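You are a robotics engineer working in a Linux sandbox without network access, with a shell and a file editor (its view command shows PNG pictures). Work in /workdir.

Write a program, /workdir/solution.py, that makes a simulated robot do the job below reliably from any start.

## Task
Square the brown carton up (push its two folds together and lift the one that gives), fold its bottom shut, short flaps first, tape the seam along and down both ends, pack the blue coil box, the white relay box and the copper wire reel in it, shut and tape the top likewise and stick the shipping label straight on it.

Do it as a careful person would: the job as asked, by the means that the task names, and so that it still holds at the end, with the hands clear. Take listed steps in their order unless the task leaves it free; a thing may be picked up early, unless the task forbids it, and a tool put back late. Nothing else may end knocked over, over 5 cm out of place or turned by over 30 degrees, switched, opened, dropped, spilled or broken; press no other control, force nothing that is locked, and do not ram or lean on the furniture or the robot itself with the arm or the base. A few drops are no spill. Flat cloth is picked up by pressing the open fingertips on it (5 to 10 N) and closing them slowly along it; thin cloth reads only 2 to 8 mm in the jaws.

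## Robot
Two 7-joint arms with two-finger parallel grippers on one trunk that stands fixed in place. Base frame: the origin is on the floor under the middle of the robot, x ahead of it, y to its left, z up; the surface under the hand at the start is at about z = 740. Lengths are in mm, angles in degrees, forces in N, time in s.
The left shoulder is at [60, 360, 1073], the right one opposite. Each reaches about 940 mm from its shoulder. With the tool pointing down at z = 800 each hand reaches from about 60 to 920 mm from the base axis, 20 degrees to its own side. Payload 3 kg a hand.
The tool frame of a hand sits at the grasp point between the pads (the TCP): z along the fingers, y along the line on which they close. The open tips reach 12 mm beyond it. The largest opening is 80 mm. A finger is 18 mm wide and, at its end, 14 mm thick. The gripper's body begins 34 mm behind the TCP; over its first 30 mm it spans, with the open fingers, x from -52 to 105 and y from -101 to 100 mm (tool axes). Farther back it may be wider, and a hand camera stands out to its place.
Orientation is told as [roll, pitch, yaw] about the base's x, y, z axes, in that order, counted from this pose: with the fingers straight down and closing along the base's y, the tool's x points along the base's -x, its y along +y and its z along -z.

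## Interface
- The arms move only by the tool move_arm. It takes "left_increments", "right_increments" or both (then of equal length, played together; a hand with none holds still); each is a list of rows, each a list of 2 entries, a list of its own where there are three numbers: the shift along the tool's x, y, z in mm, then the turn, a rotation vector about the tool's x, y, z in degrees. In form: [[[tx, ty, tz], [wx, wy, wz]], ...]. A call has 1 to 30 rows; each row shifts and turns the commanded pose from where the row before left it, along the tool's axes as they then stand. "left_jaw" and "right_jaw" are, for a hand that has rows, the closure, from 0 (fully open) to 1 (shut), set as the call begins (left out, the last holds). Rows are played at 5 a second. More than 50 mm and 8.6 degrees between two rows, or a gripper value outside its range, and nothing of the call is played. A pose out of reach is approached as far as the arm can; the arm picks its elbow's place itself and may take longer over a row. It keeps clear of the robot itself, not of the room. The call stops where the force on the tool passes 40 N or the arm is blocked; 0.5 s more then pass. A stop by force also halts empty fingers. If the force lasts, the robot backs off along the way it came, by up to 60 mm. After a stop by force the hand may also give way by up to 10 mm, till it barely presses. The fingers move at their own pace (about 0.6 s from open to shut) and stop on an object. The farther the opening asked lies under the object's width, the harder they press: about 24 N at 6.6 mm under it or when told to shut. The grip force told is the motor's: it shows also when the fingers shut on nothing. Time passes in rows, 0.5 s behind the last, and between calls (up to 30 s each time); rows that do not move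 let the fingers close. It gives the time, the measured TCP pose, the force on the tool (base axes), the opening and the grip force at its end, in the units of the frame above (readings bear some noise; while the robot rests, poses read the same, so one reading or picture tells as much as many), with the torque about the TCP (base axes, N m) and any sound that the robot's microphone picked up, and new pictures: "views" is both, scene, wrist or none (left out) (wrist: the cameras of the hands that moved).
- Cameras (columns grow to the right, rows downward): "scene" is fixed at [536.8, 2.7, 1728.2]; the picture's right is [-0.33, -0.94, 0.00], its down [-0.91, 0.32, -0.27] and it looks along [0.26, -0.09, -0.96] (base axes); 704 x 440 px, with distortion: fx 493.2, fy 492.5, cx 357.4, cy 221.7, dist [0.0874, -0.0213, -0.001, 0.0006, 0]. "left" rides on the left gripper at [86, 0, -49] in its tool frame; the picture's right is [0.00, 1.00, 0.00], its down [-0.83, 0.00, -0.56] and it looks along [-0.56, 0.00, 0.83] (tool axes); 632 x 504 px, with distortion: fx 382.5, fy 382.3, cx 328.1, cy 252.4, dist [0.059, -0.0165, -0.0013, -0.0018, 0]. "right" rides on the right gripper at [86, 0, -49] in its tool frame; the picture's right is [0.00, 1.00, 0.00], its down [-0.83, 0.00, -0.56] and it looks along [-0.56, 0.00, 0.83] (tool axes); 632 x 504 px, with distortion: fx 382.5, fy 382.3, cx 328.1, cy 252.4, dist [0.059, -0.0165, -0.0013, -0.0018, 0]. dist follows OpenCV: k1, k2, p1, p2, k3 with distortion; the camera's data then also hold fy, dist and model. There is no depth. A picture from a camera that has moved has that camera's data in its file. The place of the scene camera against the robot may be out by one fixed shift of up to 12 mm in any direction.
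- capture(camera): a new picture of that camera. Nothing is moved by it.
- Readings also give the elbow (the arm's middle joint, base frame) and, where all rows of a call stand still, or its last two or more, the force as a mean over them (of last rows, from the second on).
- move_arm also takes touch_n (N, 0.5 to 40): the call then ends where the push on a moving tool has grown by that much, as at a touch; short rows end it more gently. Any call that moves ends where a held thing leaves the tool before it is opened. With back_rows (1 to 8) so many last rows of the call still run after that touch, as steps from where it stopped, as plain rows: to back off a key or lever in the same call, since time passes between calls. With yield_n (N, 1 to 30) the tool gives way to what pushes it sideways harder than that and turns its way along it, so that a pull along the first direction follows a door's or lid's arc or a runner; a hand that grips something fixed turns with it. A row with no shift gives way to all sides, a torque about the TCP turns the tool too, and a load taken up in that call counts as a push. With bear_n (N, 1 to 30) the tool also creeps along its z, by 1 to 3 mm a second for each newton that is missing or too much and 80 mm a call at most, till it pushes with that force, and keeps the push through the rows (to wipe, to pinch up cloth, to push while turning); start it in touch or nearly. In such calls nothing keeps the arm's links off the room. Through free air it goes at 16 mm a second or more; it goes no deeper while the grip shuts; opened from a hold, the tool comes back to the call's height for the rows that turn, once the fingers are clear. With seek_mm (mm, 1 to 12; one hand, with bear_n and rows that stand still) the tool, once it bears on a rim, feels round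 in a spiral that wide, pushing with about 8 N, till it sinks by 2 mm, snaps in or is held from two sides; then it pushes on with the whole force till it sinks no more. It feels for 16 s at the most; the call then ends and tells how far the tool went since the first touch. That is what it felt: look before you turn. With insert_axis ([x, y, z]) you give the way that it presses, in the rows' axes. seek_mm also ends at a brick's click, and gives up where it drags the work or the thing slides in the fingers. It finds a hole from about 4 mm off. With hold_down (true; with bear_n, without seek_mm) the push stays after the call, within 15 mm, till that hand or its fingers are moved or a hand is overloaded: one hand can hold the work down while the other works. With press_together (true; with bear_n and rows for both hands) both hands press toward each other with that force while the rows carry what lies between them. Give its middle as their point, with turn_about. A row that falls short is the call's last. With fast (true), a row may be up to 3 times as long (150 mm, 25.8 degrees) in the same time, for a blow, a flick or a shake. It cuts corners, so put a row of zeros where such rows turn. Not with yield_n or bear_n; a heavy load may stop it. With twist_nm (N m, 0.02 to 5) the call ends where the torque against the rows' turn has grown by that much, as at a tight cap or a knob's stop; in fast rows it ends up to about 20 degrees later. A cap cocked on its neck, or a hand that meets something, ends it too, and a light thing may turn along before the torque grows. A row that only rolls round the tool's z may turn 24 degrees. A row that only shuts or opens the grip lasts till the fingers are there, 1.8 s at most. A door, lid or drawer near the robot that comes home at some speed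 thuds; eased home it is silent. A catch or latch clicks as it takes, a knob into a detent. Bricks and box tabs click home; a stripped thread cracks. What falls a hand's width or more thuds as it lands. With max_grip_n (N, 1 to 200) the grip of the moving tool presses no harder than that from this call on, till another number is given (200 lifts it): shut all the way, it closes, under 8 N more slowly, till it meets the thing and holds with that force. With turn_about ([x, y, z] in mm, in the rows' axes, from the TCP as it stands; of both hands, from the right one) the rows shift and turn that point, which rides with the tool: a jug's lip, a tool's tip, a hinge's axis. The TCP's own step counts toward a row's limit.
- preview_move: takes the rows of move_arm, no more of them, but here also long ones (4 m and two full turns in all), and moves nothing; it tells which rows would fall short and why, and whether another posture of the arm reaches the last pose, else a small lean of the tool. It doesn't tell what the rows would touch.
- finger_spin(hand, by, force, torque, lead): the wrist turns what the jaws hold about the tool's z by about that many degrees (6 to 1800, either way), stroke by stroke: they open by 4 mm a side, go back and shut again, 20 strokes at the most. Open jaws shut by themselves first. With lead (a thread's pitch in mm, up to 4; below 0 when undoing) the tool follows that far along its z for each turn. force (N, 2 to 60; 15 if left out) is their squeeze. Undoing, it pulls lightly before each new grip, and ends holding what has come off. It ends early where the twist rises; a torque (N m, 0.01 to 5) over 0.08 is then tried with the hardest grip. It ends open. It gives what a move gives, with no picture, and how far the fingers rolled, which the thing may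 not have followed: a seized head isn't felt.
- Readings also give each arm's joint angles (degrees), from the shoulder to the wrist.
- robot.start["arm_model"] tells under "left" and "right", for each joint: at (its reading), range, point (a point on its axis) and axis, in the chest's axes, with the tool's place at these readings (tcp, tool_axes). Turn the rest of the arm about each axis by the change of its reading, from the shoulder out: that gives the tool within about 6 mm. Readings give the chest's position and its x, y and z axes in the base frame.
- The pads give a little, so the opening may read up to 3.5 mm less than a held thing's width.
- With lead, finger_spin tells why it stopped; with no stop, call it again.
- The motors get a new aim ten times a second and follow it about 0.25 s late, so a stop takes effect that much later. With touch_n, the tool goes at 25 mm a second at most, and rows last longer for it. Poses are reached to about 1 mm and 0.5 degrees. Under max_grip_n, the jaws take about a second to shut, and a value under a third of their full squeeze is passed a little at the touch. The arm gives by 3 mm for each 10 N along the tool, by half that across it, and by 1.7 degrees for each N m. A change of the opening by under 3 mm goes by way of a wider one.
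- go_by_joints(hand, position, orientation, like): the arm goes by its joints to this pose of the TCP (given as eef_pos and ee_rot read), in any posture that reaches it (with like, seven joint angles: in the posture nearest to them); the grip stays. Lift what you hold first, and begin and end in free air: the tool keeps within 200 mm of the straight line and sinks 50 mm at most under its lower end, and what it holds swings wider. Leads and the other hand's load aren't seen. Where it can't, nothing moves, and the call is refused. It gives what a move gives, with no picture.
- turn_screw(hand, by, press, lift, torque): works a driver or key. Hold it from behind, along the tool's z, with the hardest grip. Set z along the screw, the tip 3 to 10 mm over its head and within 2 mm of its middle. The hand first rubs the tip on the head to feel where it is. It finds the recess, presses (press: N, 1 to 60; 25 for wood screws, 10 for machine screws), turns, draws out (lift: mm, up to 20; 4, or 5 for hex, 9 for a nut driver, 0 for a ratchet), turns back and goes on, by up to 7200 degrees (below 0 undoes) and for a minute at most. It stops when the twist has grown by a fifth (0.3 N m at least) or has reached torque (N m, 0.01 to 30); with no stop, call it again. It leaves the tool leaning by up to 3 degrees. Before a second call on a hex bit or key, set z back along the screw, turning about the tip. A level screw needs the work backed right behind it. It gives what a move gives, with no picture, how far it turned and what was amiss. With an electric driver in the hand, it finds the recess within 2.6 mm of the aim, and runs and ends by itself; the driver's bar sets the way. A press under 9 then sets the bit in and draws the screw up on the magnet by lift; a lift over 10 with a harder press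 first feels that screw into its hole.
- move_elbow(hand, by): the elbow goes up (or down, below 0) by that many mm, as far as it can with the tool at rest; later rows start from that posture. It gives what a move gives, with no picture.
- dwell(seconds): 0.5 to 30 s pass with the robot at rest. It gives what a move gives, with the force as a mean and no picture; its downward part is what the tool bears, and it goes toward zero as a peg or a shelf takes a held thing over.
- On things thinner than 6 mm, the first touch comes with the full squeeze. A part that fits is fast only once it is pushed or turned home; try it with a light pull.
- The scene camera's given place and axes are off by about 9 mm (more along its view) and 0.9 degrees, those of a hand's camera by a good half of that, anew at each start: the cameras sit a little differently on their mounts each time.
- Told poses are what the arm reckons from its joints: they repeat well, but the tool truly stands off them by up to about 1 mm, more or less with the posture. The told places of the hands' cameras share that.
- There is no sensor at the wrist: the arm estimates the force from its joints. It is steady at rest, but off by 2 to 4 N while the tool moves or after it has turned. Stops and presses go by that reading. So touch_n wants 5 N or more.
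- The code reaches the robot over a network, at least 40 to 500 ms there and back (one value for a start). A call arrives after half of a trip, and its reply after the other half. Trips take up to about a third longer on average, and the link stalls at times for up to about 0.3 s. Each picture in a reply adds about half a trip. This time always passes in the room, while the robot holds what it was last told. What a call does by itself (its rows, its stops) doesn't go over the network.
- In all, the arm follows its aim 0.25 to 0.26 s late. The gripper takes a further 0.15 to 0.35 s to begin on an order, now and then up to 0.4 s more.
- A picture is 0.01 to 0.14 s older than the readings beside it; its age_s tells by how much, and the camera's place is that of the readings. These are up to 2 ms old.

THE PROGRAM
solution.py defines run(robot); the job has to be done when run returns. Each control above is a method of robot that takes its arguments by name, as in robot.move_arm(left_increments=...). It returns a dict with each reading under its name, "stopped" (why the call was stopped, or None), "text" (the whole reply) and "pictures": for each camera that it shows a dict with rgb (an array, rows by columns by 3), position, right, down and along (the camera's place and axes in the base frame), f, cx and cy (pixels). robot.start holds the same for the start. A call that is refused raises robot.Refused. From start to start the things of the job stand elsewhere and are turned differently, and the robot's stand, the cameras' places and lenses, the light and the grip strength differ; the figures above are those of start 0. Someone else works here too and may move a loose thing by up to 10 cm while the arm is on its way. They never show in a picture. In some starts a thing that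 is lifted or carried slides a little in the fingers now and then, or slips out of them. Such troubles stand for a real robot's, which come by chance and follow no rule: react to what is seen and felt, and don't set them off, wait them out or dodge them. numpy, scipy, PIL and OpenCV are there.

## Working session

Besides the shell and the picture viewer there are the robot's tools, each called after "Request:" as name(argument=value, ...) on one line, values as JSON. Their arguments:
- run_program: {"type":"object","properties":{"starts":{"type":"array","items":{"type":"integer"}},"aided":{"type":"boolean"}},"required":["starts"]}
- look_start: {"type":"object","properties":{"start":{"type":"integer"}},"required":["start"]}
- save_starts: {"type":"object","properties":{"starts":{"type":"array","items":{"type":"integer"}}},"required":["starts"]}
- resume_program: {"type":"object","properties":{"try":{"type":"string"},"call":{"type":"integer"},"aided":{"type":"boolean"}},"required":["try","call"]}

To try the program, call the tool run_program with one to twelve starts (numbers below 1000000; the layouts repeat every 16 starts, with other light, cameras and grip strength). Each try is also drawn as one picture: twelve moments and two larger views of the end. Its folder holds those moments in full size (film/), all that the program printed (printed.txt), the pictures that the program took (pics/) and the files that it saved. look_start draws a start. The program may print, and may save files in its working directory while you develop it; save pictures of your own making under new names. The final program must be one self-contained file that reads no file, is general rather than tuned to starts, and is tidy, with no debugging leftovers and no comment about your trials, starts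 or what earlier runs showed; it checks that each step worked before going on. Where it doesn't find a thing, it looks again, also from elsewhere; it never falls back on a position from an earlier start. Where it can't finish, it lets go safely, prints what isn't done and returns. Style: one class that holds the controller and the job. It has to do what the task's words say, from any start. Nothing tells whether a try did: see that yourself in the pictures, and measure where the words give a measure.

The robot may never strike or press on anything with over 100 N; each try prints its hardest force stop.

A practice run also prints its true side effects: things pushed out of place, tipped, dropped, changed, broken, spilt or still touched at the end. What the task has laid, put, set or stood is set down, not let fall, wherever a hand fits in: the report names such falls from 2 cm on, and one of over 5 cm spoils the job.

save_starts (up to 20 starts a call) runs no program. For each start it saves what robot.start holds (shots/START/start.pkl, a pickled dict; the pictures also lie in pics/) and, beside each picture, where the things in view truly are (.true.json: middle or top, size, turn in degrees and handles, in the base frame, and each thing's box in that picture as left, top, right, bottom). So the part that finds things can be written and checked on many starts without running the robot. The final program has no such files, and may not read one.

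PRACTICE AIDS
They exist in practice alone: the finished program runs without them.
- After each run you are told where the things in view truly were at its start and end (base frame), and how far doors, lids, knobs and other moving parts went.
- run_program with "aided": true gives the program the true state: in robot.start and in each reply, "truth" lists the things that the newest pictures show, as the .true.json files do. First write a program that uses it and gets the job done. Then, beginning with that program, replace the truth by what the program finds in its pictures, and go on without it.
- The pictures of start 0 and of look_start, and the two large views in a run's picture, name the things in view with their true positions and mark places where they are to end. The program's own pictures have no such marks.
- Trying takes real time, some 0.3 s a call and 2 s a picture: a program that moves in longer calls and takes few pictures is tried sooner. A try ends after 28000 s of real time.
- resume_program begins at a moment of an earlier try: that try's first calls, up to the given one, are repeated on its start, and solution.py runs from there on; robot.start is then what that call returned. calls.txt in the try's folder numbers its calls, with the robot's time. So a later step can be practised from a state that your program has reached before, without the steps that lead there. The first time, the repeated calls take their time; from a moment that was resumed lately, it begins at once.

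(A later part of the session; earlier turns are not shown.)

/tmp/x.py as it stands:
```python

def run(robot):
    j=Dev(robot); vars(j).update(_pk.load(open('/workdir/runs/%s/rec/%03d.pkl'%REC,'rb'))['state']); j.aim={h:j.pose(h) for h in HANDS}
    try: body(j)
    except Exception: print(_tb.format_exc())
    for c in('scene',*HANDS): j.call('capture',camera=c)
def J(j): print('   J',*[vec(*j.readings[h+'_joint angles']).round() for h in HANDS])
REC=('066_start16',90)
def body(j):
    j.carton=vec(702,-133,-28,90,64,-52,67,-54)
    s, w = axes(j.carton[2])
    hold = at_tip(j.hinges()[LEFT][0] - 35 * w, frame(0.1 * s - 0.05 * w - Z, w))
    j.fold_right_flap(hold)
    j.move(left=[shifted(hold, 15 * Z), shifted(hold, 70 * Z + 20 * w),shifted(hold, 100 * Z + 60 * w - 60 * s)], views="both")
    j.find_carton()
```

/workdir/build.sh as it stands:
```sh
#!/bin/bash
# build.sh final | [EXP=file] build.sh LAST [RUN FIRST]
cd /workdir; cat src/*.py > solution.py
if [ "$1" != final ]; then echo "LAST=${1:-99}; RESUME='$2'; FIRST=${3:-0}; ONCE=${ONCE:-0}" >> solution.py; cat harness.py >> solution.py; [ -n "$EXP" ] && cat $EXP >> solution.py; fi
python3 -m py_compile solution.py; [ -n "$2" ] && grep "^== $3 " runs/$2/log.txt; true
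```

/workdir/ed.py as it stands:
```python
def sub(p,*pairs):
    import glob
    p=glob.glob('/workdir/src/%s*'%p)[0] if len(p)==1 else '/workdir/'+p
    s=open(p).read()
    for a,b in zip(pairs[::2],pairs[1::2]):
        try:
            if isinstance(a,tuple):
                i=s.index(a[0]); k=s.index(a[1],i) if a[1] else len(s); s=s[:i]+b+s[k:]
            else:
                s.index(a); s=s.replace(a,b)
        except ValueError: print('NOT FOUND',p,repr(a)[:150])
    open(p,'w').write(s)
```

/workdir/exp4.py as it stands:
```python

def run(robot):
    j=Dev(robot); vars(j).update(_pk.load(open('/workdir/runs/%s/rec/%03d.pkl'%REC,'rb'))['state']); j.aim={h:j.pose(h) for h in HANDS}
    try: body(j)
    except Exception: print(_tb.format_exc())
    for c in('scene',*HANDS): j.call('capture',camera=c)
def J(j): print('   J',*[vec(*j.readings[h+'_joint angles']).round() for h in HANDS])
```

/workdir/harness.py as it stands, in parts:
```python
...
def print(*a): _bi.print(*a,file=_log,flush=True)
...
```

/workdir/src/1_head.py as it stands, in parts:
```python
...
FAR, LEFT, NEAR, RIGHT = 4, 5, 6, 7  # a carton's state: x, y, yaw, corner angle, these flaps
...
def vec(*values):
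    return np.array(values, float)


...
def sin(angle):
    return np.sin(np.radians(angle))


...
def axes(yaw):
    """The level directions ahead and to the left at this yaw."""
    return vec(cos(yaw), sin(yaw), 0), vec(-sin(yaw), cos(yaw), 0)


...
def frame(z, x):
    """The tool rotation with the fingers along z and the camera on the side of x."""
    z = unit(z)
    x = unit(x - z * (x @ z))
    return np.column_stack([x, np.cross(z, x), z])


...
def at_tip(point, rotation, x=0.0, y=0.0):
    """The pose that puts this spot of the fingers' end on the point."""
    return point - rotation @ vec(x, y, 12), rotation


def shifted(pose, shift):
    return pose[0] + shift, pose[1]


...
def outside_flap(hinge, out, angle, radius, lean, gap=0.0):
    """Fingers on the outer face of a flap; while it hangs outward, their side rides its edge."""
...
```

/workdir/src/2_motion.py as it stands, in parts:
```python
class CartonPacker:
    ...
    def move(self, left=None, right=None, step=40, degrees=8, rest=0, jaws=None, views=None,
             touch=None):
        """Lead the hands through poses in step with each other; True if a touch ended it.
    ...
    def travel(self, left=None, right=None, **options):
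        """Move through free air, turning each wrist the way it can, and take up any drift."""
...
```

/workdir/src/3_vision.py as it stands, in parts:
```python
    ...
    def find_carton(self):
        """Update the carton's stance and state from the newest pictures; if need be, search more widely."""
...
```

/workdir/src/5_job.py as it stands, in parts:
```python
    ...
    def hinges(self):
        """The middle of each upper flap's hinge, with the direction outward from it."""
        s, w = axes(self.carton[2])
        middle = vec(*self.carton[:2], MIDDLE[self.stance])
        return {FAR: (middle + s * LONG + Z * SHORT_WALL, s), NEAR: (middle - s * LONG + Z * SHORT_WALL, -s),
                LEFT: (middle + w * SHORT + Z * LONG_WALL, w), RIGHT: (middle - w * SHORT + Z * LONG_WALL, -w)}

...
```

Request:
resume_program(try="066_start16", call=92, aided=true)

```text
start 16: the program ran to its end; ended at 272 s after 6 calls; force stops 0; side effects: sp carton front bottom is still touched; picture: runs/067_start16/film.png
truly, at the start (base frame, mm): brown carton middle [740.0, -120.0, 742.0], turned -90.0 degrees; blue coil box middle [613.0, 32.0, 758.0], turned -2.0 degrees; brown carton inside top [695.0, -120.0, 818.0], turned -90.0 degrees; white relay box middle [879.0, 40.0, 757.0], turned -95.0 degrees; copper wire reel middle [665.0, 240.0, 760.0], turned -168.0 degrees; shipping label middle [843.0, 185.0, 815.0], turned -90.0 degrees; brown carton back bottom flap middle [651.0, -270.0, 751.0], turned to 0.0 degrees (shut 90.0, open 0.0); brown carton front bottom flap middle [651.0, -120.0, 742.0], turned to 0.0 degrees (shut 90.0, open 0.0); brown carton back wall middle [740.0, -270.0, 751.0], turned to 178.0 degrees (shut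 90.0, open 0.0); brown carton left bottom flap middle [655.0, -85.0, 748.0], turned to 0.0 degrees (shut 90.0, open 0.0); brown carton left wall middle [740.0, -85.0, 748.0], turned to 2.0 degrees (shut 90.0, open 0.0); label feeder middle [876.0, 185.0, 777.0], turned -90.0 degrees; masking tape middle [790.0, 405.0, 752.0], turned -90.0 degrees; brown carton back top flap middle [829.0, -270.0, 751.0], turned to 0.0 degrees (shut 90.0, open 0.0); brown carton front top flap middle [829.0, -120.0, 742.0], turned to 0.0 degrees (shut 90.0, open 0.0); red tape gun middle [764.0, -491.0, 769.0], turned 10.0 degrees
truly, at the end (base frame, mm): brown carton middle [678.0, -184.0, 866.0], turned -24.0 degrees; brown carton inside top [710.0, -115.0, 911.0], turned -24.0 degrees; white relay box middle [719.0, 165.0, 757.0], turned -150.0 degrees; brown carton front bottom flap middle [694.0, -150.0, 917.0], turned to 90.0 degrees (shut 90.0, open 0.0); brown carton right bottom flap middle [780.0, -145.0, 913.0], turned to 89.7 degrees (shut 90.0, open 0.0); brown carton left bottom flap middle [645.0, -87.0, 913.0], turned to 89.7 degrees (shut 90.0, open 0.0); brown carton back bottom flap middle [760.0, -19.0, 940.0], turned to -54.1 degrees (shut 90.0, open 0.0); brown carton right wall middle [814.0, -162.0, 866.0], turned to 87.4 degrees (shut 90.0, open 0.0); brown carton back wall middle [747.0, -47.0, 866.0], turned to 92.6 degrees (shut 90.0, open 0.0); brown carton left wall middle [611.0, -69.0, 866.0], turned to 87.4 degrees (shut 90.0, open 0.0); brown carton front top flap middle [679.0, -183.0, 778.0], turned to 2.4 degrees (shut 90.0, open 0.0); brown carton right top flap middle [814.0, -162.0, 781.0], turned to -0.0 degrees (shut 90.0, open 0.0); brown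 carton back top flap middle [747.0, -48.0, 778.0], turned to 1.2 degrees (shut 90.0, open 0.0); brown carton left top flap middle [611.0, -69.0, 782.0], turned to 0.0 degrees (shut 90.0, open 0.0); red tape gun middle [764.0, -491.0, 769.0], turned 10.0 degrees; label feeder middle [876.0, 185.0, 777.0], turned -90.0 degrees
truly, parts that move: brown carton back bottom flap turns from 90 (shut) to 0 (open) degrees: 0 at the start, -106.2 to 0 on the way, -54.1 at the end; brown carton front bottom flap turns from 90 (shut) to 0 (open) degrees: 0 at the start, -107.3 to 90 on the way, 90 at the end; brown carton back wall turns from 90 (shut) to 0 (open) degrees: 178 at the start, 45 to 178 on the way, 92.6 at the end; brown carton left bottom flap turns from 90 (shut) to 0 (open) degrees: 0 at the start, 0 to 124.1 on the way, 89.7 at the end; brown carton left wall turns from 90 (shut) to 0 (open) degrees: 2 at the start, 2 to 135 on the way, 87.4 at the end; brown carton back top flap turns from 90 (shut) to 0 (open) degrees: 0 at the start, 0 to 1.5 on the way, 1.2 at the end; brown carton front top flap turns from 90 (shut) to 0 (open) degrees: 0 at the start, -0.3 to 2.4 on the way, 2.4 at the end; brown carton left top flap turns from 90 (shut) to 0 (open) degrees: 0 at the start, 0 to 0 on the way, 0 at the end
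```

```bash
cd /workdir; cut -c1-220 runs/067_start16/log.txt
```

```text
 91 263.1 body>fold_right_flap r[ 641 -291  948] e0.7 F[-5  1  0] w40.1  
 92 268.3 body>fold_right_flap l[720 -97 927] e2.4 F[-4 -3 -2] w80.0 r[ 708 -164  934] e4.3 F[-6  4 10] w40.1  
 93 270.7 body l[ 695  -16 1026] e3.5 F[-4 -2 -2] w80.0  PIC
      carton bottom up sl [ 712 -117  -24   88   88  -55   87   91] sc0.79 sh0.86 err [-0.2 -1.6  0.5 -0.4] bbf=-54 btf=1 fbf=90 ftf=2 lbf=89 ltf=0 lw=87 rbf=89 rtf=0
```

```bash
cd /workdir; cat exp4.py > /tmp/x.py; cat >> /tmp/x.py <<'E'
REC=('066_start16',90)
def T(j):
    T={x['name'][13:]:x for x in j.fresh if x['name'].startswith('brown carton')}
    print('      ',T.get('',{}).get('centre'),T.get('',{}).get('yaw'),' '.join(''.join(w[0] for w in n.split())+'=%d'%t['now'] for n,t in sorted(T.items()) if 'now' in t))
def body(j):
    j.carton=vec(702,-133,-28,90,64,-52,67,-54)
    s, w = axes(j.carton[2])
    hold = at_tip(j.hinges()[LEFT][0] - 35 * w, frame(0.1 * s - 0.05 * w - Z, w))
    hinge, out = j.hinges()[RIGHT]
    def at(angle, gap=0.0):
        return outside_flap(hinge + 20 * s, out, angle, 58 if angle<50 else 50, 42, gap)
    A=(*np.arange(-54, 88, 11), 92, 96)
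    j.travel(right=[shifted(at(-54, 24), 70 * Z), at(-54, 24)], jaws={"right": 40},views='both'); T(j)
    for angles in (A[:3],A[3:6],A[6:8],A[8:10],A[10:12],A[12:]):
        print(angles)
        j.move([shifted(hold, np.interp(angle, [15, 45], [-20, 0]) * Z) for angle in angles],[at(angle, -2 * (angle < 50)) for angle in angles], step=12,views='both'); T(j)
E
EXP=/tmp/x.py ./build.sh 10
```

```text
(no output)
```

Request:
resume_program(try="066_start16", call=92, aided=true)

```text
start 16: the program ran to its end; ended at 273 s after 10 calls; force stops 0; side effects: sp carton left bottom is still touched; sp carton front bottom is still touched; picture: runs/068_start16/film.png
truly, at the start (base frame, mm): brown carton middle [740.0, -120.0, 742.0], turned -90.0 degrees; blue coil box middle [613.0, 32.0, 758.0], turned -2.0 degrees; brown carton inside top [695.0, -120.0, 818.0], turned -90.0 degrees; white relay box middle [879.0, 40.0, 757.0], turned -95.0 degrees; copper wire reel middle [665.0, 240.0, 760.0], turned -168.0 degrees; shipping label middle [843.0, 185.0, 815.0], turned -90.0 degrees; brown carton back bottom flap middle [651.0, -270.0, 751.0], turned to 0.0 degrees (shut 90.0, open 0.0); brown carton front bottom flap middle [651.0, -120.0, 742.0], turned to 0.0 degrees (shut 90.0, open 0.0); brown carton back wall middle [740.0, -270.0, 751.0], turned to 178.0 degrees (shut 90.0, open 0.0); brown carton left bottom flap middle [655.0, -85.0, 748.0], turned to 0.0 degrees (shut 90.0, open 0.0); brown carton left wall middle [740.0, -85.0, 748.0], turned to 2.0 degrees (shut 90.0, open 0.0); label feeder middle [876.0, 185.0, 777.0], turned -90.0 degrees; masking tape middle [790.0, 405.0, 752.0], turned -90.0 degrees; brown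 carton back top flap middle [829.0, -270.0, 751.0], turned to 0.0 degrees (shut 90.0, open 0.0); brown carton front top flap middle [829.0, -120.0, 742.0], turned to 0.0 degrees (shut 90.0, open 0.0); red tape gun middle [764.0, -491.0, 769.0], turned 10.0 degrees
truly, at the end (base frame, mm): brown carton middle [677.0, -185.0, 866.0], turned -24.0 degrees; blue coil box middle [658.0, 329.0, 758.0], turned 30.0 degrees; brown carton inside top [709.0, -115.0, 911.0], turned -24.0 degrees; copper wire reel middle [665.0, 240.0, 760.0], turned -168.0 degrees; shipping label middle [843.0, 185.0, 815.0], turned -90.0 degrees; brown carton front bottom flap middle [693.0, -151.0, 918.0], turned to 89.2 degrees (shut 90.0, open 0.0); brown carton right bottom flap middle [779.0, -146.0, 913.0], turned to 89.6 degrees (shut 90.0, open 0.0); brown carton left bottom flap middle [643.0, -88.0, 909.0], turned to 96.5 degrees (shut 90.0, open 0.0); brown carton back wall middle [746.0, -48.0, 866.0], turned to 92.6 degrees (shut 90.0, open 0.0); brown carton back bottom flap middle [759.0, -20.0, 940.0], turned to -54.1 degrees (shut 90.0, open 0.0); brown carton left wall middle [610.0, -71.0, 866.0], turned to 87.4 degrees (shut 90.0, open 0.0); brown carton front top flap middle [677.0, -184.0, 778.0], turned to 1.7 degrees (shut 90.0, open 0.0); brown carton left top flap middle [610.0, -71.0, 782.0], turned to 0.0 degrees (shut 90.0, open 0.0); brown carton right top flap middle [813.0, -163.0, 782.0], turned to -0.0 degrees (shut 90.0, open 0.0); label feeder middle [876.0, 185.0, 777.0], turned -90.0 degrees; red tape gun middle [764.0, -491.0, 769.0], turned 10.0 degrees
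truly, parts that move: brown carton back bottom flap turns from 90 (shut) to 0 (open) degrees: 0 at the start, -61.3 to 0 on the way, -54.1 at the end; brown carton front bottom flap turns from 90 (shut) to 0 (open) degrees: 0 at the start, -54.6 to 89.2 on the way, 89.2 at the end; brown carton back wall turns from 90 (shut) to 0 (open) degrees: 178 at the start, 90.9 to 178 on the way, 92.6 at the end; brown carton left bottom flap turns from 90 (shut) to 0 (open) degrees: 0 at the start, 0 to 114.9 on the way, 96.5 at the end; brown carton left wall turns from 90 (shut) to 0 (open) degrees: 2 at the start, 2 to 89.1 on the way, 87.4 at the end; brown carton back top flap turns from 90 (shut) to 0 (open) degrees: 0 at the start, -1.5 to 0.7 on the way, 0.2 at the end; brown carton front top flap turns from 90 (shut) to 0 (open) degrees: 0 at the start, 0 to 1.7 on the way, 1.7 at the end; brown carton right bottom flap turns from 90 (shut) to 0 (open) degrees: 98.3 at the start, 86.2 to 104 on the way, 89.6 at the end
```

```bash
cd /workdir; cut -c1-220 runs/068_start16/log.txt; ./py rec.py 068_start16 4 0.75 92:lr 93:lr 94:lr 95:lr
```

```text
 91 263.1 body r[ 641 -291  948] e1.0 F[-5  1  1] w40.1  PIC
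       [666.0, -201.0, 866.0] -28.0 bbf=-60 btf=0 bw=91 fbf=-54 ftf=0 lbf=111 ltf=0 lw=89 rbf=99 rw=89
(np.int64(-54), np.int64(-43), np.int64(-32))
 92 265.3 body l[721 -96 908] e1.2 F[-5  0  2] w80.0 r[ 662 -250  968] e1.1 F[-6  1 -2] w40.1  PIC
       [666.0, -200.0, 868.0] -28.0 bbf=-61 btf=0 bw=91 fbf=-33 ftf=0 lbf=113 ltf=0 lw=89 rbf=102 rw=89
(np.int64(-21), np.int64(-10), np.int64(1))
 93 266.8 body l[721 -95 908] e2.1 F[-4  1  1] w80.0 r[ 677 -222  978] e0.9 F[-6 -1  0] w40.1  PIC
       [667.0, -200.0, 872.0] -28.0 bbf=-59 btf=-1 bw=91 fbf=-3 ftf=0 lbf=114 ltf=0 lw=89 rbf=104 rw=89
(np.int64(12), np.int64(23))
 94 268.1 body l[721 -95 912] e2.8 F[-2 -1  0] w79.8 r[ 687 -203  974] e0.6 F[-6  0  0] w40.1  PIC
       [667.0, -198.0, 871.0] -28.0 bbf=-56 btf=0 bw=91 fbf=19 ftf=0 lbf=111 ltf=0 lw=88 rbf=99 rw=88
(np.int64(34), np.int64(45))
 95 269.3 body l[719 -97 927] e2.1 F[-5  0 -1] w80.0 r[ 696 -188  962] e1.6 F[-6 -1  1] w40.1  PIC
       [673.0, -193.0, 866.0] -25.0 bbf=-54 bw=92 fbf=37 ftf=0 lbf=96 ltf=0 lw=87 rbf=87 rtf=0
(np.int64(56), np.int64(67))
 96 270.8 body l[720 -96 928] e0.9 F[-4  1  1] w80.0 r[ 704 -171  956] e1.6 F[-6 -2  6] w40.1  PIC
       [678.0, -184.0, 866.0] -24.0 bbf=-54 bw=92 fbf=49 ftf=0 lbf=94 ltf=0 lw=87 rbf=86 rtf=0
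(np.int64(78), 92, 96)
 97 272.5 body l[719 -97 926] e2.8 F[-6 -3 -1] w80.0 r[ 707 -165  934] e4.1 F[-3  3  8] w40.1  PIC
       [677.0, -185.0, 866.0] -24.0 bbf=-54 bw=92 fbf=89 ftf=1 lbf=96 ltf=0 lw=87 rbf=89 rtf=0
```

View /workdir/pics/a.png

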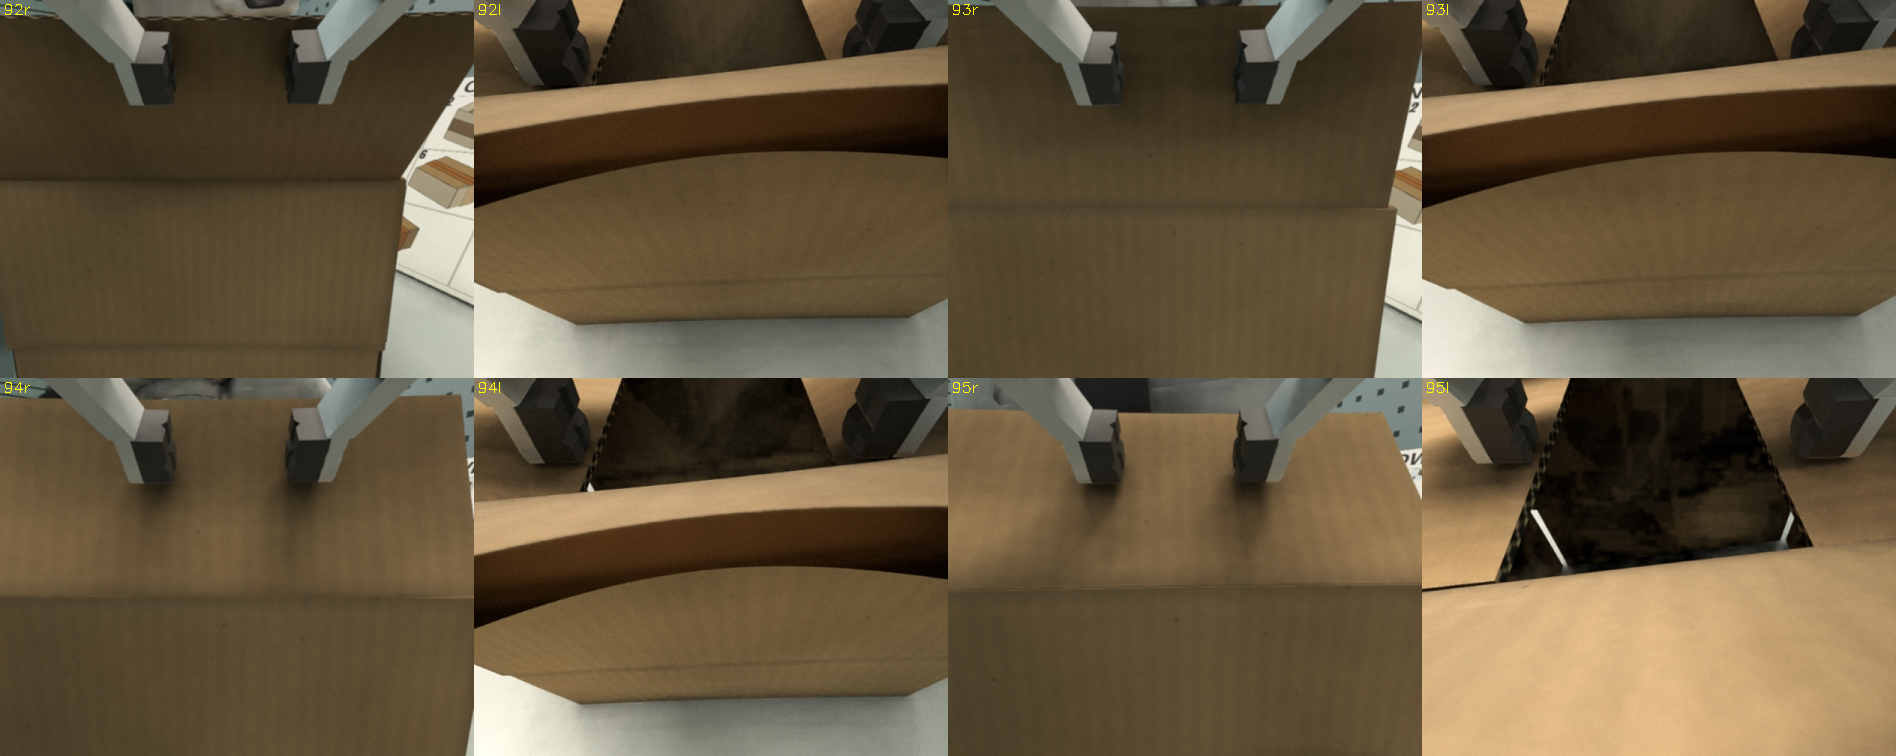

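```bash
cd /workdir; cat > /tmp/e.py <<'E'
from ed import sub
sub('5', ('    def fold_right_flap(self, hold=None):','        hinge, out = self.hinges()[RIGHT]\n        first'), '''    def on_short_flaps(self, up, lean=3.0):
        """The left hand's open fingers on both short flaps, near the left wall."""
        s, w = axes(self.carton[2])
        return at_tip(self.hinges()[LEFT][0] - 35 * w + up * Z, frame(0.1 * s - w * sin(lean) - Z, w))

    def fold_right_flap(self, holding=False):
        """Fold the right long flap down and keep the right hand on it.

        The left hand, if it is holding the short flaps down, leans away to let the flap pass.
        """
''',
'''        self.move(hold and [shifted(hold, np.interp(angle, [15, 45], [-20, 0]) * Z) for angle in angles],
                  [at(angle, -2 * (angle < 50)) for angle in angles], step=12, rest=2)''',
'''        held = [self.on_short_flaps(-20, np.interp(angle, [10, 45], [3, 11])) for angle in angles]
        self.move(held if holding else None, [at(angle, -2 * (angle < 50)) for angle in angles], step=12, rest=2)''',
('            hold = at_tip(self.hinges()[LEFT][0] - 35 * w','            if self.find_carton()[RIGHT] < 60'),
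'''            self.move(left=[self.on_short_flaps(85), self.on_short_flaps(50)], jaws={"left": 80})
            self.move(left=self.on_short_flaps(-20), step=12)
            self.fold_right_flap(holding=True)
            self.move(left=[self.on_short_flaps(15, 11), shifted(self.on_short_flaps(70), 20 * w),
                            shifted(self.on_short_flaps(100), 60 * w - 60 * s)], views="both")
''')
E
./py /tmp/e.py
cat exp4.py > /tmp/x.py; cat >> /tmp/x.py <<'E'
REC=('066_start16',90)
def body(j):
    j.carton=vec(702,-133,-28,90,64,-52,67,-54)
    s, w = axes(j.carton[2])
    j.fold_right_flap(True)
    j.move(left=[j.on_short_flaps(15, 11), shifted(j.on_short_flaps(70), 20 * w),
                            shifted(j.on_short_flaps(100), 60 * w - 60 * s)], views="both")
    j.find_carton()
E
EXP=/tmp/x.py ./build.sh 10
```

```text
(no output)
```

Request:
resume_program(try="066_start16", call=92, aided=true)

```text
start 16: the program ran to its end; ended at 271 s after 6 calls; force stops 0; side effects: sp carton front bottom is still touched; picture: runs/069_start16/film.png
truly, at the start (base frame, mm): brown carton middle [740.0, -120.0, 742.0], turned -90.0 degrees; blue coil box middle [613.0, 32.0, 758.0], turned -2.0 degrees; brown carton inside top [695.0, -120.0, 818.0], turned -90.0 degrees; white relay box middle [879.0, 40.0, 757.0], turned -95.0 degrees; copper wire reel middle [665.0, 240.0, 760.0], turned -168.0 degrees; shipping label middle [843.0, 185.0, 815.0], turned -90.0 degrees; brown carton back bottom flap middle [651.0, -270.0, 751.0], turned to 0.0 degrees (shut 90.0, open 0.0); brown carton front bottom flap middle [651.0, -120.0, 742.0], turned to 0.0 degrees (shut 90.0, open 0.0); brown carton back wall middle [740.0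, -270.0, 751.0], turned to 178.0 degrees (shut 90.0, open 0.0); brown carton left bottom flap middle [655.0, -85.0, 748.0], turned to 0.0 degrees (shut 90.0, open 0.0); brown carton left wall middle [740.0, -85.0, 748.0], turned to 2.0 degrees (shut 90.0, open 0.0); label feeder middle [876.0, 185.0, 777.0], turned -90.0 degrees; masking tape middle [790.0, 405.0, 752.0], turned -90.0 degrees; brown carton back top flap middle [829.0, -270.0, 751.0], turned to 0.0 degrees (shut 90.0, open 0.0); brown carton front top flap middle [829.0, -120.0, 742.0], turned to 0.0 degrees (shut 90.0, open 0.0); red tape gun middle [764.0, -491.0, 769.0], turned 10.0 degrees
truly, at the end (base frame, mm): brown carton middle [673.0, -188.0, 866.0], turned -28.0 degrees; brown carton inside top [709.0, -120.0, 911.0], turned -28.0 degrees; white relay box middle [719.0, 165.0, 757.0], turned -150.0 degrees; brown carton front bottom flap middle [691.0, -154.0, 917.0], turned to 90.0 degrees (shut 90.0, open 0.0); brown carton right bottom flap middle [776.0, -154.0, 913.0], turned to 89.7 degrees (shut 90.0, open 0.0); brown carton left bottom flap middle [645.0, -87.0, 913.0], turned to 89.7 degrees (shut 90.0, open 0.0); brown carton back bottom flap middle [762.0, -26.0, 939.0], turned to -54.2 degrees (shut 90.0, open 0.0); brown carton right wall middle [809.0, -173.0, 866.0], turned to 88.7 degrees (shut 90.0, open 0.0); brown carton back wall middle [748.0, -53.0, 866.0], turned to 91.3 degrees (shut 90.0, open 0.0); brown carton left wall middle [611.0, -68.0, 866.0], turned to 88.7 degrees (shut 90.0, open 0.0); brown carton front top flap middle [673.0, -188.0, 778.0], turned to -1.0 degrees (shut 90.0, open 0.0); brown carton right top flap middle [809.0, -173.0, 782.0],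 turned to -0.0 degrees (shut 90.0, open 0.0); brown carton back top flap middle [747.0, -54.0, 778.0], turned to 1.5 degrees (shut 90.0, open 0.0); brown carton left top flap middle [611.0, -68.0, 782.0], turned to 0.0 degrees (shut 90.0, open 0.0); red tape gun middle [764.0, -491.0, 769.0], turned 10.0 degrees; label feeder middle [876.0, 185.0, 777.0], turned -90.0 degrees
truly, parts that move: brown carton back bottom flap turns from 90 (shut) to 0 (open) degrees: 0 at the start, -69.6 to 0 on the way, -54.2 at the end; brown carton front bottom flap turns from 90 (shut) to 0 (open) degrees: 0 at the start, -54.6 to 90.6 on the way, 90 at the end; brown carton back wall turns from 90 (shut) to 0 (open) degrees: 178 at the start, 90.9 to 178 on the way, 91.3 at the end; brown carton left bottom flap turns from 90 (shut) to 0 (open) degrees: 0 at the start, 0 to 113.7 on the way, 89.7 at the end; brown carton left wall turns from 90 (shut) to 0 (open) degrees: 2 at the start, 2 to 89.1 on the way, 88.7 at the end; brown carton back top flap turns from 90 (shut) to 0 (open) degrees: 0 at the start, 0 to 10.1 on the way, 1.5 at the end; brown carton front top flap turns from 90 (shut) to 0 (open) degrees: 0 at the start, -1 to 1 on the way, -1 at the end; brown carton right bottom flap turns from 90 (shut) to 0 (open) degrees: 98.3 at the start, 89.7 to 102.5 on the way, 89.7 at the end
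```

```bash
cd /workdir; cut -c1-220 runs/069_start16/log.txt; for f in runs/06[06]_start*/log.txt; do grep -A1 -E "seal>shut>fold_short_flaps r\[|seal>shut l.*PIC" $f | grep carton | sed 's/.*\[ *\([0-9]*\) *\(-[0-9]*\) *\(-[0-9]*\).*\] sc.*/\1 \2 \3/' | tr '\n' '|'; echo; done
```

```text
 91 263.1 body>fold_right_flap r[ 641 -291  948] e0.8 F[-6  1  0] w40.1  
 92 268.3 body>fold_right_flap l[722 -94 908] e1.9 F[-3  0  1] w80.0 r[ 707 -166  933] e2.8 F[-8  0  8] w40.1  
 93 270.0 body l[ 695  -15 1026] e3.5 F[-3 -2 -2] w80.0  PIC
      carton bottom up sl [ 710 -122  -28   89   88  -55   85   88] sc0.79 sh0.81 err [-0.4 -1.2  0.5  0.2] bbf=-54 btf=1 fbf=90 ftf=0 lbf=89 ltf=0 lw=88 rbf=89 rtf=0

702 -130 -28|704 -132 -28|
700 -133 -29|703 -137 -29|680 -128 -32|684 -123 -31|
702 -135 -28|701 -135 -28|678 -129 -33|678 -129 -33|
704 -135 -29|706 -140 -29|680 -127 -32|678 -127 -32|
697 -131 -28|696 -130 -28|681 -127 -32|681 -126 -32|
701 -132 -29|701 -132 -28|680 -130 -33|680 -129 -33|
701 -129 -28|703 -132 -29|680 -129 -33|682 -125 -32|
692 -116 -29|690 -118 -28|679 -125 -32|677 -127 -32|
700 -134 -29|705 -135 -29|674 -128 -33|675 -128 -33|
704 -131 -28|703 -134 -28|680 -128 -32|678 -129 -32|
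696 -134 -29|643 -196 -28|649 -182 -26|650 -173 -25|674 -132 -32|675 -128 -31|
702 -133 -28|
685 -131 -31|685 -134 -31|676 -132 -31|675 -133 -31|
700 -132 -29|703 -135 -29|676 -128 -32|679 -125 -31|
680 -122 -28|685 -108 -24|

696 -132 -28|698 -134 -29|
702 -134 -28|703 -135 -28|676 -130 -32|676 -130 -32|
699 -130 -27|695 -128 -26|678 -131 -27|678 -133 -27|
699 -132 -30|700 -138 -30|
701 -132 -29|703 -134 -29|679 -122 -30|679 -123 -30|
701 -134 -27|704 -136 -26|681 -126 -32|680 -126 -32|
702 -131 -28|702 -132 -28|677 -123 -29|678 -123 -29|
```

```bash
cd /workdir; wc -l src/*; cat src/1_head.py
```

```text
  408 src/1_head.py
  147 src/2_motion.py
  440 src/3_vision.py
  205 src/4_plan.py
  640 src/5_job.py
    4 src/9_tail.py
 1844 total
"""Erect a carton, tape its bottom, pack three goods, tape its top and label it.

Lengths are in mm and angles in degrees, in the robot's base frame. A pose is a pair
(position, rotation matrix); a place on the table is an array (x, y, yaw). Round the
standing carton, s runs along the seam away from the robot and w across it to the left.
"""

from functools import lru_cache
from itertools import product
from types import SimpleNamespace

import cv2
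import numpy as np
from scipy.spatial import ConvexHull
from scipy.spatial.transform import Rotation

X, Y, Z = np.eye(3)
HANDS = {"left": 1, "right": -1}
TOOL_DOWN = np.diag([-1.0, 1.0, -1.0])
TABLE = 740.4
HOVER = 115.0  # how far back from a grasp the hand stops to look

# Places that suit the arms' reach: for working on the carton, and for turning it between the hands.
WORK = np.array([680.0, -120.0, -28.0])
TURNING = np.array([660.0, -135.0, 0.0])

# Carton: half the inner length and width, card thickness, flap length, half wall heights.
LONG, SHORT, CARD, FLAP, LONG_WALL, SHORT_WALL = 110.0, 75.0, 3.5, 76.0, 50.5, 47.0
FAR, LEFT, NEAR, RIGHT = 4, 5, 6, 7  # a carton's state: x, y, yaw, corner angle, these flaps
MIDDLE = {"bottom up": 866.5, "upright": 792.5, "on end": 853.9}

BLUE, WHITE, REEL = "blue coil box", "white relay box", "copper wire reel"
GUN, LABEL = "tape gun", "shipping label"


# ---------------------------------------------------------------- geometry

def vec(*values):
    return np.array(values, float)


def unit(v):
    return v / np.linalg.norm(v)


def sin(angle):
    return np.sin(np.radians(angle))


def cos(angle):
    return np.cos(np.radians(angle))


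def wrap(angle, middle=0.0, period=360.0):
    """The angle equal to this one, modulo the period, that is nearest to the middle."""
    return (angle - middle + period / 2) % period - period / 2 + middle


def azimuth(v):
    return np.degrees(np.arctan2(v[1], v[0]))


def axes(yaw):
    """The level directions ahead and to the left at this yaw."""
    return vec(cos(yaw), sin(yaw), 0), vec(-sin(yaw), cos(yaw), 0)


def turn(axis, angle):
    return Rotation.from_rotvec(axis * np.radians(angle)).as_matrix()


def frame(z, x):
    """The tool rotation with the fingers along z and the camera on the side of x."""
    z = unit(z)
    x = unit(x - z * (x @ z))
    return np.column_stack([x, np.cross(z, x), z])


def leaning(side, lean):
    """Fingers down, camera on this side, the hand leaning that way by so many degrees."""
    return frame(-Z * cos(lean) - side * sin(lean), side)


def at_tip(point, rotation, x=0.0, y=0.0):
    """The pose that puts this spot of the fingers' end on the point."""
    return point - rotation @ vec(x, y, 12), rotation


def shifted(pose, shift):
    return pose[0] + shift, pose[1]


def looking(eye, target):
    """The pose of a hand whose camera stands at the eye and looks at the target."""
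    along = unit(target - eye)
    side = -unit(vec(along[0], along[1], 0))
    rotation = leaning(side, np.degrees(np.arccos(-along[2])) - 34)
    return eye - rotation @ vec(86, 0, -49), rotation


def on_table(place, height=0.0):
    return vec(place[0], place[1], TABLE + height)


def placed(points, place):
    return points @ np.array([*axes(place[2]), Z]) + on_table(place)


def block(x, y, z, spacing=np.inf):
    """Corners of a block with these ranges, or a lattice of points through it."""
    ranges = [np.linspace(r[0], r[-1], len(r) + int((r[-1] - r[0]) / spacing)) for r in (x, y, z)]
    return np.array(list(product(*ranges)))


def level_grid(middle, half, cell):
    rows, columns = np.mgrid[-half[0]:half[0] + 1, -half[1]:half[1] + 1]
    return middle + cell * np.dstack([rows, columns, 0 * rows])


def plate(length, width, *heights):
    return block((-length / 2, length / 2), (-width / 2, width / 2), heights)


def disc(radius, *heights, x=0.0, y=0.0):
    return np.array([(x + radius * cos(a), y + radius * sin(a), height)
                     for height in heights for a in range(0, 360, 15)])


def prism(points):
    """An obstacle: the upright prism round these points, up to the highest of them."""
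    return ConvexHull(points[:, :2]).equations, points[:, 2].max()


def distances(points, obstacles):
    least = np.full(points.shape[:-1], np.inf)
    for sides, top in obstacles:
        beside = (points[..., :2] @ sides[:, :2].T + sides[:, 2]).max(axis=-1)
        least = np.minimum(least, np.maximum(beside, points[..., 2] - top))
    return least


def clearance(points, obstacles):
    return distances(points, obstacles).min()


@lru_cache(maxsize=64)
def hand_parts(opening, spacing=np.inf):
    """Blocks of the gripper in its tool frame: four of the fingers, body, plug, camera, wrist."""
    gap = opening / 2
    finger = [block((-9, 9), (gap, gap + 14), (-9, 12), spacing),
              block((-11, 11), (gap, gap + 24), (-34, -9), spacing)]
    return [*finger, *(part * vec(1, -1, 1) for part in finger),
            block((-31, 31), (-101, 101), (-100, -34), spacing),
            block((-52, -31), (-11, 11), (-100, -45), spacing),
            block((70, 105), (-22, 22), (-70, -34), spacing),
            block((-45, 45), (-45, 45), (-240, -100), 2 * spacing)]


def hand_points(poses, opening):
    points = np.vstack(hand_parts(opening, 18))
    return np.vstack([position + points @ rotation.T for position, rotation in poses])


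def hand_room(hand, poses, opening, obstacles):
    """How far a hand keeps from the obstacles and the end of its reach; negative if it can't get there."""
    spare = min(spare_reach(hand, pose) for pose in poses) + 5
    if spare < 0 or not all(-202 < wrist_roll(hand, pose) < 111 for pose in poses):
        return -1.0
    points = hand_points(poses, opening)
    points = points[points[:, 2] < max(top for _, top in obstacles) + 25]
    return min(spare, clearance(points, obstacles), points[:, 2].min() - TABLE + 5)


def shoulder(hand):
    return vec(60, 360 * HANDS[hand], 1073)


def spare_reach(hand, pose):
    """How much farther the wrist could stretch at this pose."""
    fingers = pose[1][:, 2]
    arm = pose[0] - 210 * fingers - shoulder(hand)
    along = arm @ fingers
    return 719 - np.hypot(along, np.linalg.norm(arm - along * fingers) - 88)


def within_reach(hand, pose, spare=10):
    """This pose in free air, drawn in toward the shoulder as far as need be."""
    while spare_reach(hand, pose) < spare:
        pose = shifted(pose, 4 * unit((shoulder(hand) - pose[0]) * vec(1, 1, 0)))
    return pose


def wrist_roll(hand, pose):
    """About the angle of the last joint, which turns from -209 to 119; the arms mirror each other."""
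    return wrap(HANDS[hand] * (azimuth(pose[1][:, 1]) - 90 - azimuth(pose[0] - shoulder(hand))), -45)


def tracks_along(paths, step, degrees, rest):
    """Each hand's poses row by row along its path, all passing their waypoints together."""
    length = max(map(len, paths.values()))
    paths = {hand: path + path[-1:] * (length - len(path)) for hand, path in paths.items()}
    tracks = {hand: path[:1] for hand, path in paths.items()}
    for leg in range(1, length):
        legs = {hand: vec(*increments(path[leg - 1:leg + 1])[0]) for hand, path in paths.items()}
        count = int(np.ceil(max(max(np.linalg.norm(shift) / step, np.linalg.norm(spin) / degrees)
                                for shift, spin in legs.values()) - 1e-6))
        for (hand, (shift, spin)), row in product(legs.items(), range(1, count + 1)):
            position, rotation = paths[hand][leg - 1]
            share = row / count
            pose = position + rotation @ shift * share, rotation @ turn(spin, share)
            tracks[hand].append(within_reach(hand, pose, 4) if row < count else pose)
    return {hand: track + track[-1:] * max(rest, len(track) == 1) for hand, track in tracks.items()}


def increments(poses):
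    """The shift and the turn from each pose to the next, in the tool's axes."""
    return [[(a[1].T @ (b[0] - a[0])).tolist(), Rotation.from_matrix(a[1].T @ b[1]).as_rotvec(True).tolist()]
            for a, b in zip(poses, poses[1:])]


def solve(residuals, start, prior, spread, noise):
    """Robust Gauss-Newton steps on residuals in pixels, with a Gaussian prior."""
    x = start.copy()
    for _ in range(3):
        r = residuals(x)
        slope = np.column_stack([(residuals(x + step) - r) / 0.01 for step in 0.01 * np.eye(len(x))])
        weighted = slope.T / (1 + (r / noise) ** 2) / 4
        x -= np.linalg.solve(weighted @ slope + np.diag(spread ** -2.0),
                             weighted @ r + (x - prior) / spread ** 2)
    return x


def ramp(value, low, high):
    return np.clip((value - low) / (high - low), 0, 1)


# ---------------------------------------------------------------- poses at the carton

def at_left_fold(site, lean, out, up):
    """The left fingers as a stop at the left fold of the lying carton."""
    w = axes(site[2])[1]
    return at_tip(on_table(site, up) + w * (LONG + out), leaning(w, lean), x=-9)


def at_right_fold(site, angle, press, up=0.0):
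    """The right fingers pushing at the right fold, as it rises about the lower wall's edge."""
    w = axes(site[2])[1]
    out = LONG + 2 * SHORT * cos(angle) + CARD * sin(angle) - press
    return at_tip(on_table(site, 2 * SHORT * sin(angle) - 5 + up) - w * out,
                  leaning(w, np.interp(angle, [0, 30], [5, 0])), x=9)


def astride_fold(site, angle, press, aside=0.0):
    """The right jaws, 50 mm open, astride the risen fold and pressing it toward its hinge."""
    u, w = axes(site[2])
    lean = np.interp(angle, [90, 150], [15, 0])
    drop = 50 * sin(lean)
    if angle < 90 - lean:
        aside += drop * sin(lean) / cos(lean) - CARD * sin(angle)
    else:
        aside += ((drop - CARD) * cos(angle) - CARD) / sin(angle)
    fold = on_table(site, 6.6 - drop) - w * LONG + (Z * sin(angle) - w * cos(angle)) * (2 * SHORT - press)
    return at_tip(fold + w * aside, frame(w * sin(lean) - Z * cos(lean), -u), y=-25)


def standing_place(site):
    """Where the carton is stood up: in reach of both hands, and near to where it was opened."""
    return vec(TURNING[0], np.clip(site[1], -200, TURNING[1]), 0)


def squeezing(point, yaw, half, pitch):
    """Both hands' fingertips on two opposite walls, this far to either side of the point."""
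    s, w = axes(yaw)
    down = s * sin(pitch) - Z * cos(pitch)
    return [at_tip(point + side * w * half, frame(down * cos(42) - side * w * sin(42), side * w), x=-9)
            for side in HANDS.values()]


def tumbling(tumble, start, end, progress, lift, press):
    """Both hands' poses part of the way through a turn of the carton between them."""
    place, angle = start + (end - start) * progress, tumble.angle * progress
    s, w = axes(place[2])
    middle = on_table(place, tumble.heights[0] * cos(angle) + tumble.heights[1] * abs(sin(angle)) + lift)
    point = middle + turn(w, angle) @ (s * tumble.grip[0] + Z * tumble.grip[1])
    return squeezing(point, place[2], tumble.half - press, tumble.pitch - angle)


# Turns of the carton between both hands: the angle, the heights of its middle before and after,
# half its width, the grip's place (ahead, up) from its middle, and the hands' pitch at first.
STAND_UP = SimpleNamespace(angle=90, heights=(78.5, 126.1), half=113.5, grip=(-15, 36.5), pitch=50)
SWIVEL = SimpleNamespace(angle=0, heights=(126.1, 0), half=78.5, grip=(-20, 15), pitch=25)
ONTO_END = SimpleNamespace(angle=-90, heights=(126.1, 113.5), half=78.5, grip=(0, 16), pitch=-40)
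ONTO_BOTTOM = SimpleNamespace(angle=-90, heights=(113.5, 52.1), half=78.5, grip=(16, 50), pitch=-52)


def outside_flap(hinge, out, angle, radius, lean, gap=0.0):
    """Fingers on the outer face of a flap; while it hangs outward, their side rides its edge."""
    along, face = Z * cos(angle) - out * sin(angle), out * cos(angle) + Z * sin(angle)
    rotation = leaning(out, lean)
    if angle < -lean:
        edge = hinge + along * FLAP + face * CARD
        return at_tip(edge + rotation[:, 2] * (FLAP - radius) + out * (gap + 2), rotation, x=-9)
    return at_tip(hinge + along * radius + face * (CARD + gap), rotation,
                  x=9 if face @ rotation[:, 0] < 0 else -9)


def inside_flap(hinge, out, angle, radius, lean, gap=0.0):
    """Fingertips on the inner face of a flap."""
    along, face = Z * cos(angle) - out * sin(angle), out * cos(angle) + Z * sin(angle)
    return at_tip(hinge + along * radius - face * gap, leaning(out, lean), x=9)


def rolling(top, yaw, along, height, slope, pitch, press):
    """The right hand's pose that presses the gun's roller on a point of the seam's line.

    The surface there faces `slope` degrees from up toward +s; the gun points `pitch` degrees
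    down. `press` is about the force, by which the arm and the gun in the jaws give way.
    """
    s, w = axes(yaw)
    normal = s * sin(slope) + Z * cos(slope)
    ahead, back = s * cos(pitch) - Z * sin(pitch), s * sin(pitch) + Z * cos(pitch)
    roller = top + s * along + Z * height + 12 * normal - press * (0.4 * normal + back * (back @ normal))
    return roller - 178 * ahead + 36 * back, frame(w, -ahead)


# ---------------------------------------------------------------- models

def carton_plates(state, stance):
    """The corners of the carton's four walls and eight flaps, for a state and a stance.

    Lying, its place is that of the wall on the table; else that of its middle.
    """
    across = SHORT * vec(cos(state[3]), sin(state[3]), 0)
    corners = np.array([LONG * X - across, LONG * X + across, across - LONG * X, -LONG * X - across])
    along = np.roll(corners, -1, axis=0) - corners
    along /= np.linalg.norm(along, axis=1, keepdims=True)
    out = np.cross(along, Z)
    ends = np.stack([corners, np.roll(corners, -1, axis=0)], axis=1)
    rim = np.outer([SHORT_WALL, LONG_WALL] * 2, Z)

    def slabs(ends, span, thickness):
        steps = np.stack([0 * span, span, thickness, span + thickness], axis=1)
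        return (ends[:, :, None] + steps[:, None]).reshape(4, 8, 3)

    plates = [slabs(ends - rim[:, None], 2 * rim, CARD * out)]
    lower = np.full(4, 0.0 if stance in ("lying", "bottom up") else 90.0)
    for up, angles in ((1, state[4:8, None]), (-1, lower[:, None])):
        face = out * cos(angles) + up * Z * sin(angles)
        hinge = (ends + (up * rim + CARD / 2 * (out - face))[:, None]
                 + 3 * np.stack([along, -along], axis=1))
        plates.append(slabs(hinge, FLAP * (up * Z * cos(angles) - out * sin(angles)), CARD * face))
    plates = np.concatenate(plates)
    if stance == "lying":
        return placed((plates + across) @ np.array([-Y, Z, -X]) + CARD * Z, state)
    if stance == "on end":
        plates = plates @ np.array([-Z, Y, X])
    return placed(plates + (MIDDLE[stance] - TABLE) * Z, state)


# How each thing looks: `zones` are areas of one tone each, painted in order inside a margin
# of the tone `round`; the outline of `parts` is an edge in `feature`; `solids` are obstacles.
# For the goods, `pack` is the hand's lean, the grip's shift from the middle and its depth,
# then the fingers' place (s, w, height) in the carton and their lean along the seam.
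THINGS = {
    BLUE: SimpleNamespace(
        size=(95, 52, 36), period=180, round="not blue", feature="not blue",
        zones=[("blue", plate(95, 52, 36)), ("light", plate(80, 38, 36))],
        parts=[plate(80, 38, 36)], solids=[plate(95, 52, 0, 36)],
        pack=(20, 30, 12, (60, 50, 45.6), 27)),
    WHITE: SimpleNamespace(
        size=(70, 45, 34), period=180, round="table", feature="bright",
        zones=[("white", plate(70, 45, 34)), ("print", plate(48, 26, 34))],
        parts=[plate(70, 45, 34)], solids=[plate(70, 45, 0, 34)],
        pack=(20, 15, 12, (-6, 50, 34.6), 0)),
    REEL: SimpleNamespace(
        size=(50, 50, 40), period=1, round="not dark", feature="dark",
        zones=[("dark", disc(25, 40))],
        parts=[disc(25, 40)], solids=[disc(25, 0, 40)],
        pack=(-33, 0, 16, (-6, -35, 31.6), 0)),
    GUN: SimpleNamespace(  # its place is that of the grip on its handle
        size=(40, 22.5, 38), period=360, round="not red", feature="red",
        zones=[("card", disc(52, 52, x=74, y=26.5)), ("red", disc(35, 53, x=74, y=26.5)),
               ("red", block((-110, 8), (-10, 10), (43,)))],
        parts=[disc(35.5, 53, x=74, y=26.5), block((-116, 14), (-10, 10), (15, 42))],
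        solids=[disc(54, 0, 58, x=74, y=26.5), block((-116, 30), (-11, 40), (0, 44)),
                block((110, 192), (-50, 10), (0, 58))]),
    LABEL: SimpleNamespace(  # its yaw points from its free end into the feeder
        period=360, round="any", feature="bright",
        zones=[("dark", block((-14, 92), (-58, 58), (74.6,))), ("light", plate(100, 64, 74.6))],
        parts=[plate(100, 64, 74.6)],
        solids=[block((-26, 96), (-61, 61), (0, 75)), plate(100, 64, 0, 75)]),
}
GOODS = (BLUE, WHITE, REEL)

# The gun's handle and its roll of tape, in the frame of the hand that holds it.
HELD_GUN = block((-14, 90), (-10.5, 10.5), (-13.4, -5)), disc(53, -24, 24, x=-74, y=26.5)

# Edge features: weights on (warmth, redness, brightness), their range, the least step.
FEATURES = {
    "card": ((1, 0, 0), 0.05, 0.45, 0.15),
    "not card": ((-1, 0, 0), -0.45, -0.05, 0.15),
    "not blue": ((1, 0, 0), -0.8, -0.05, 0.2),
    "red": ((0, 1, 0), 0.4, 0.9, 0.15),
    "bright": ((0, 0, 1), -1.0, 1.5, 0.06),
    "dark": ((-1, 0, -1), -0.5, 1.4, 0.2),
}
```

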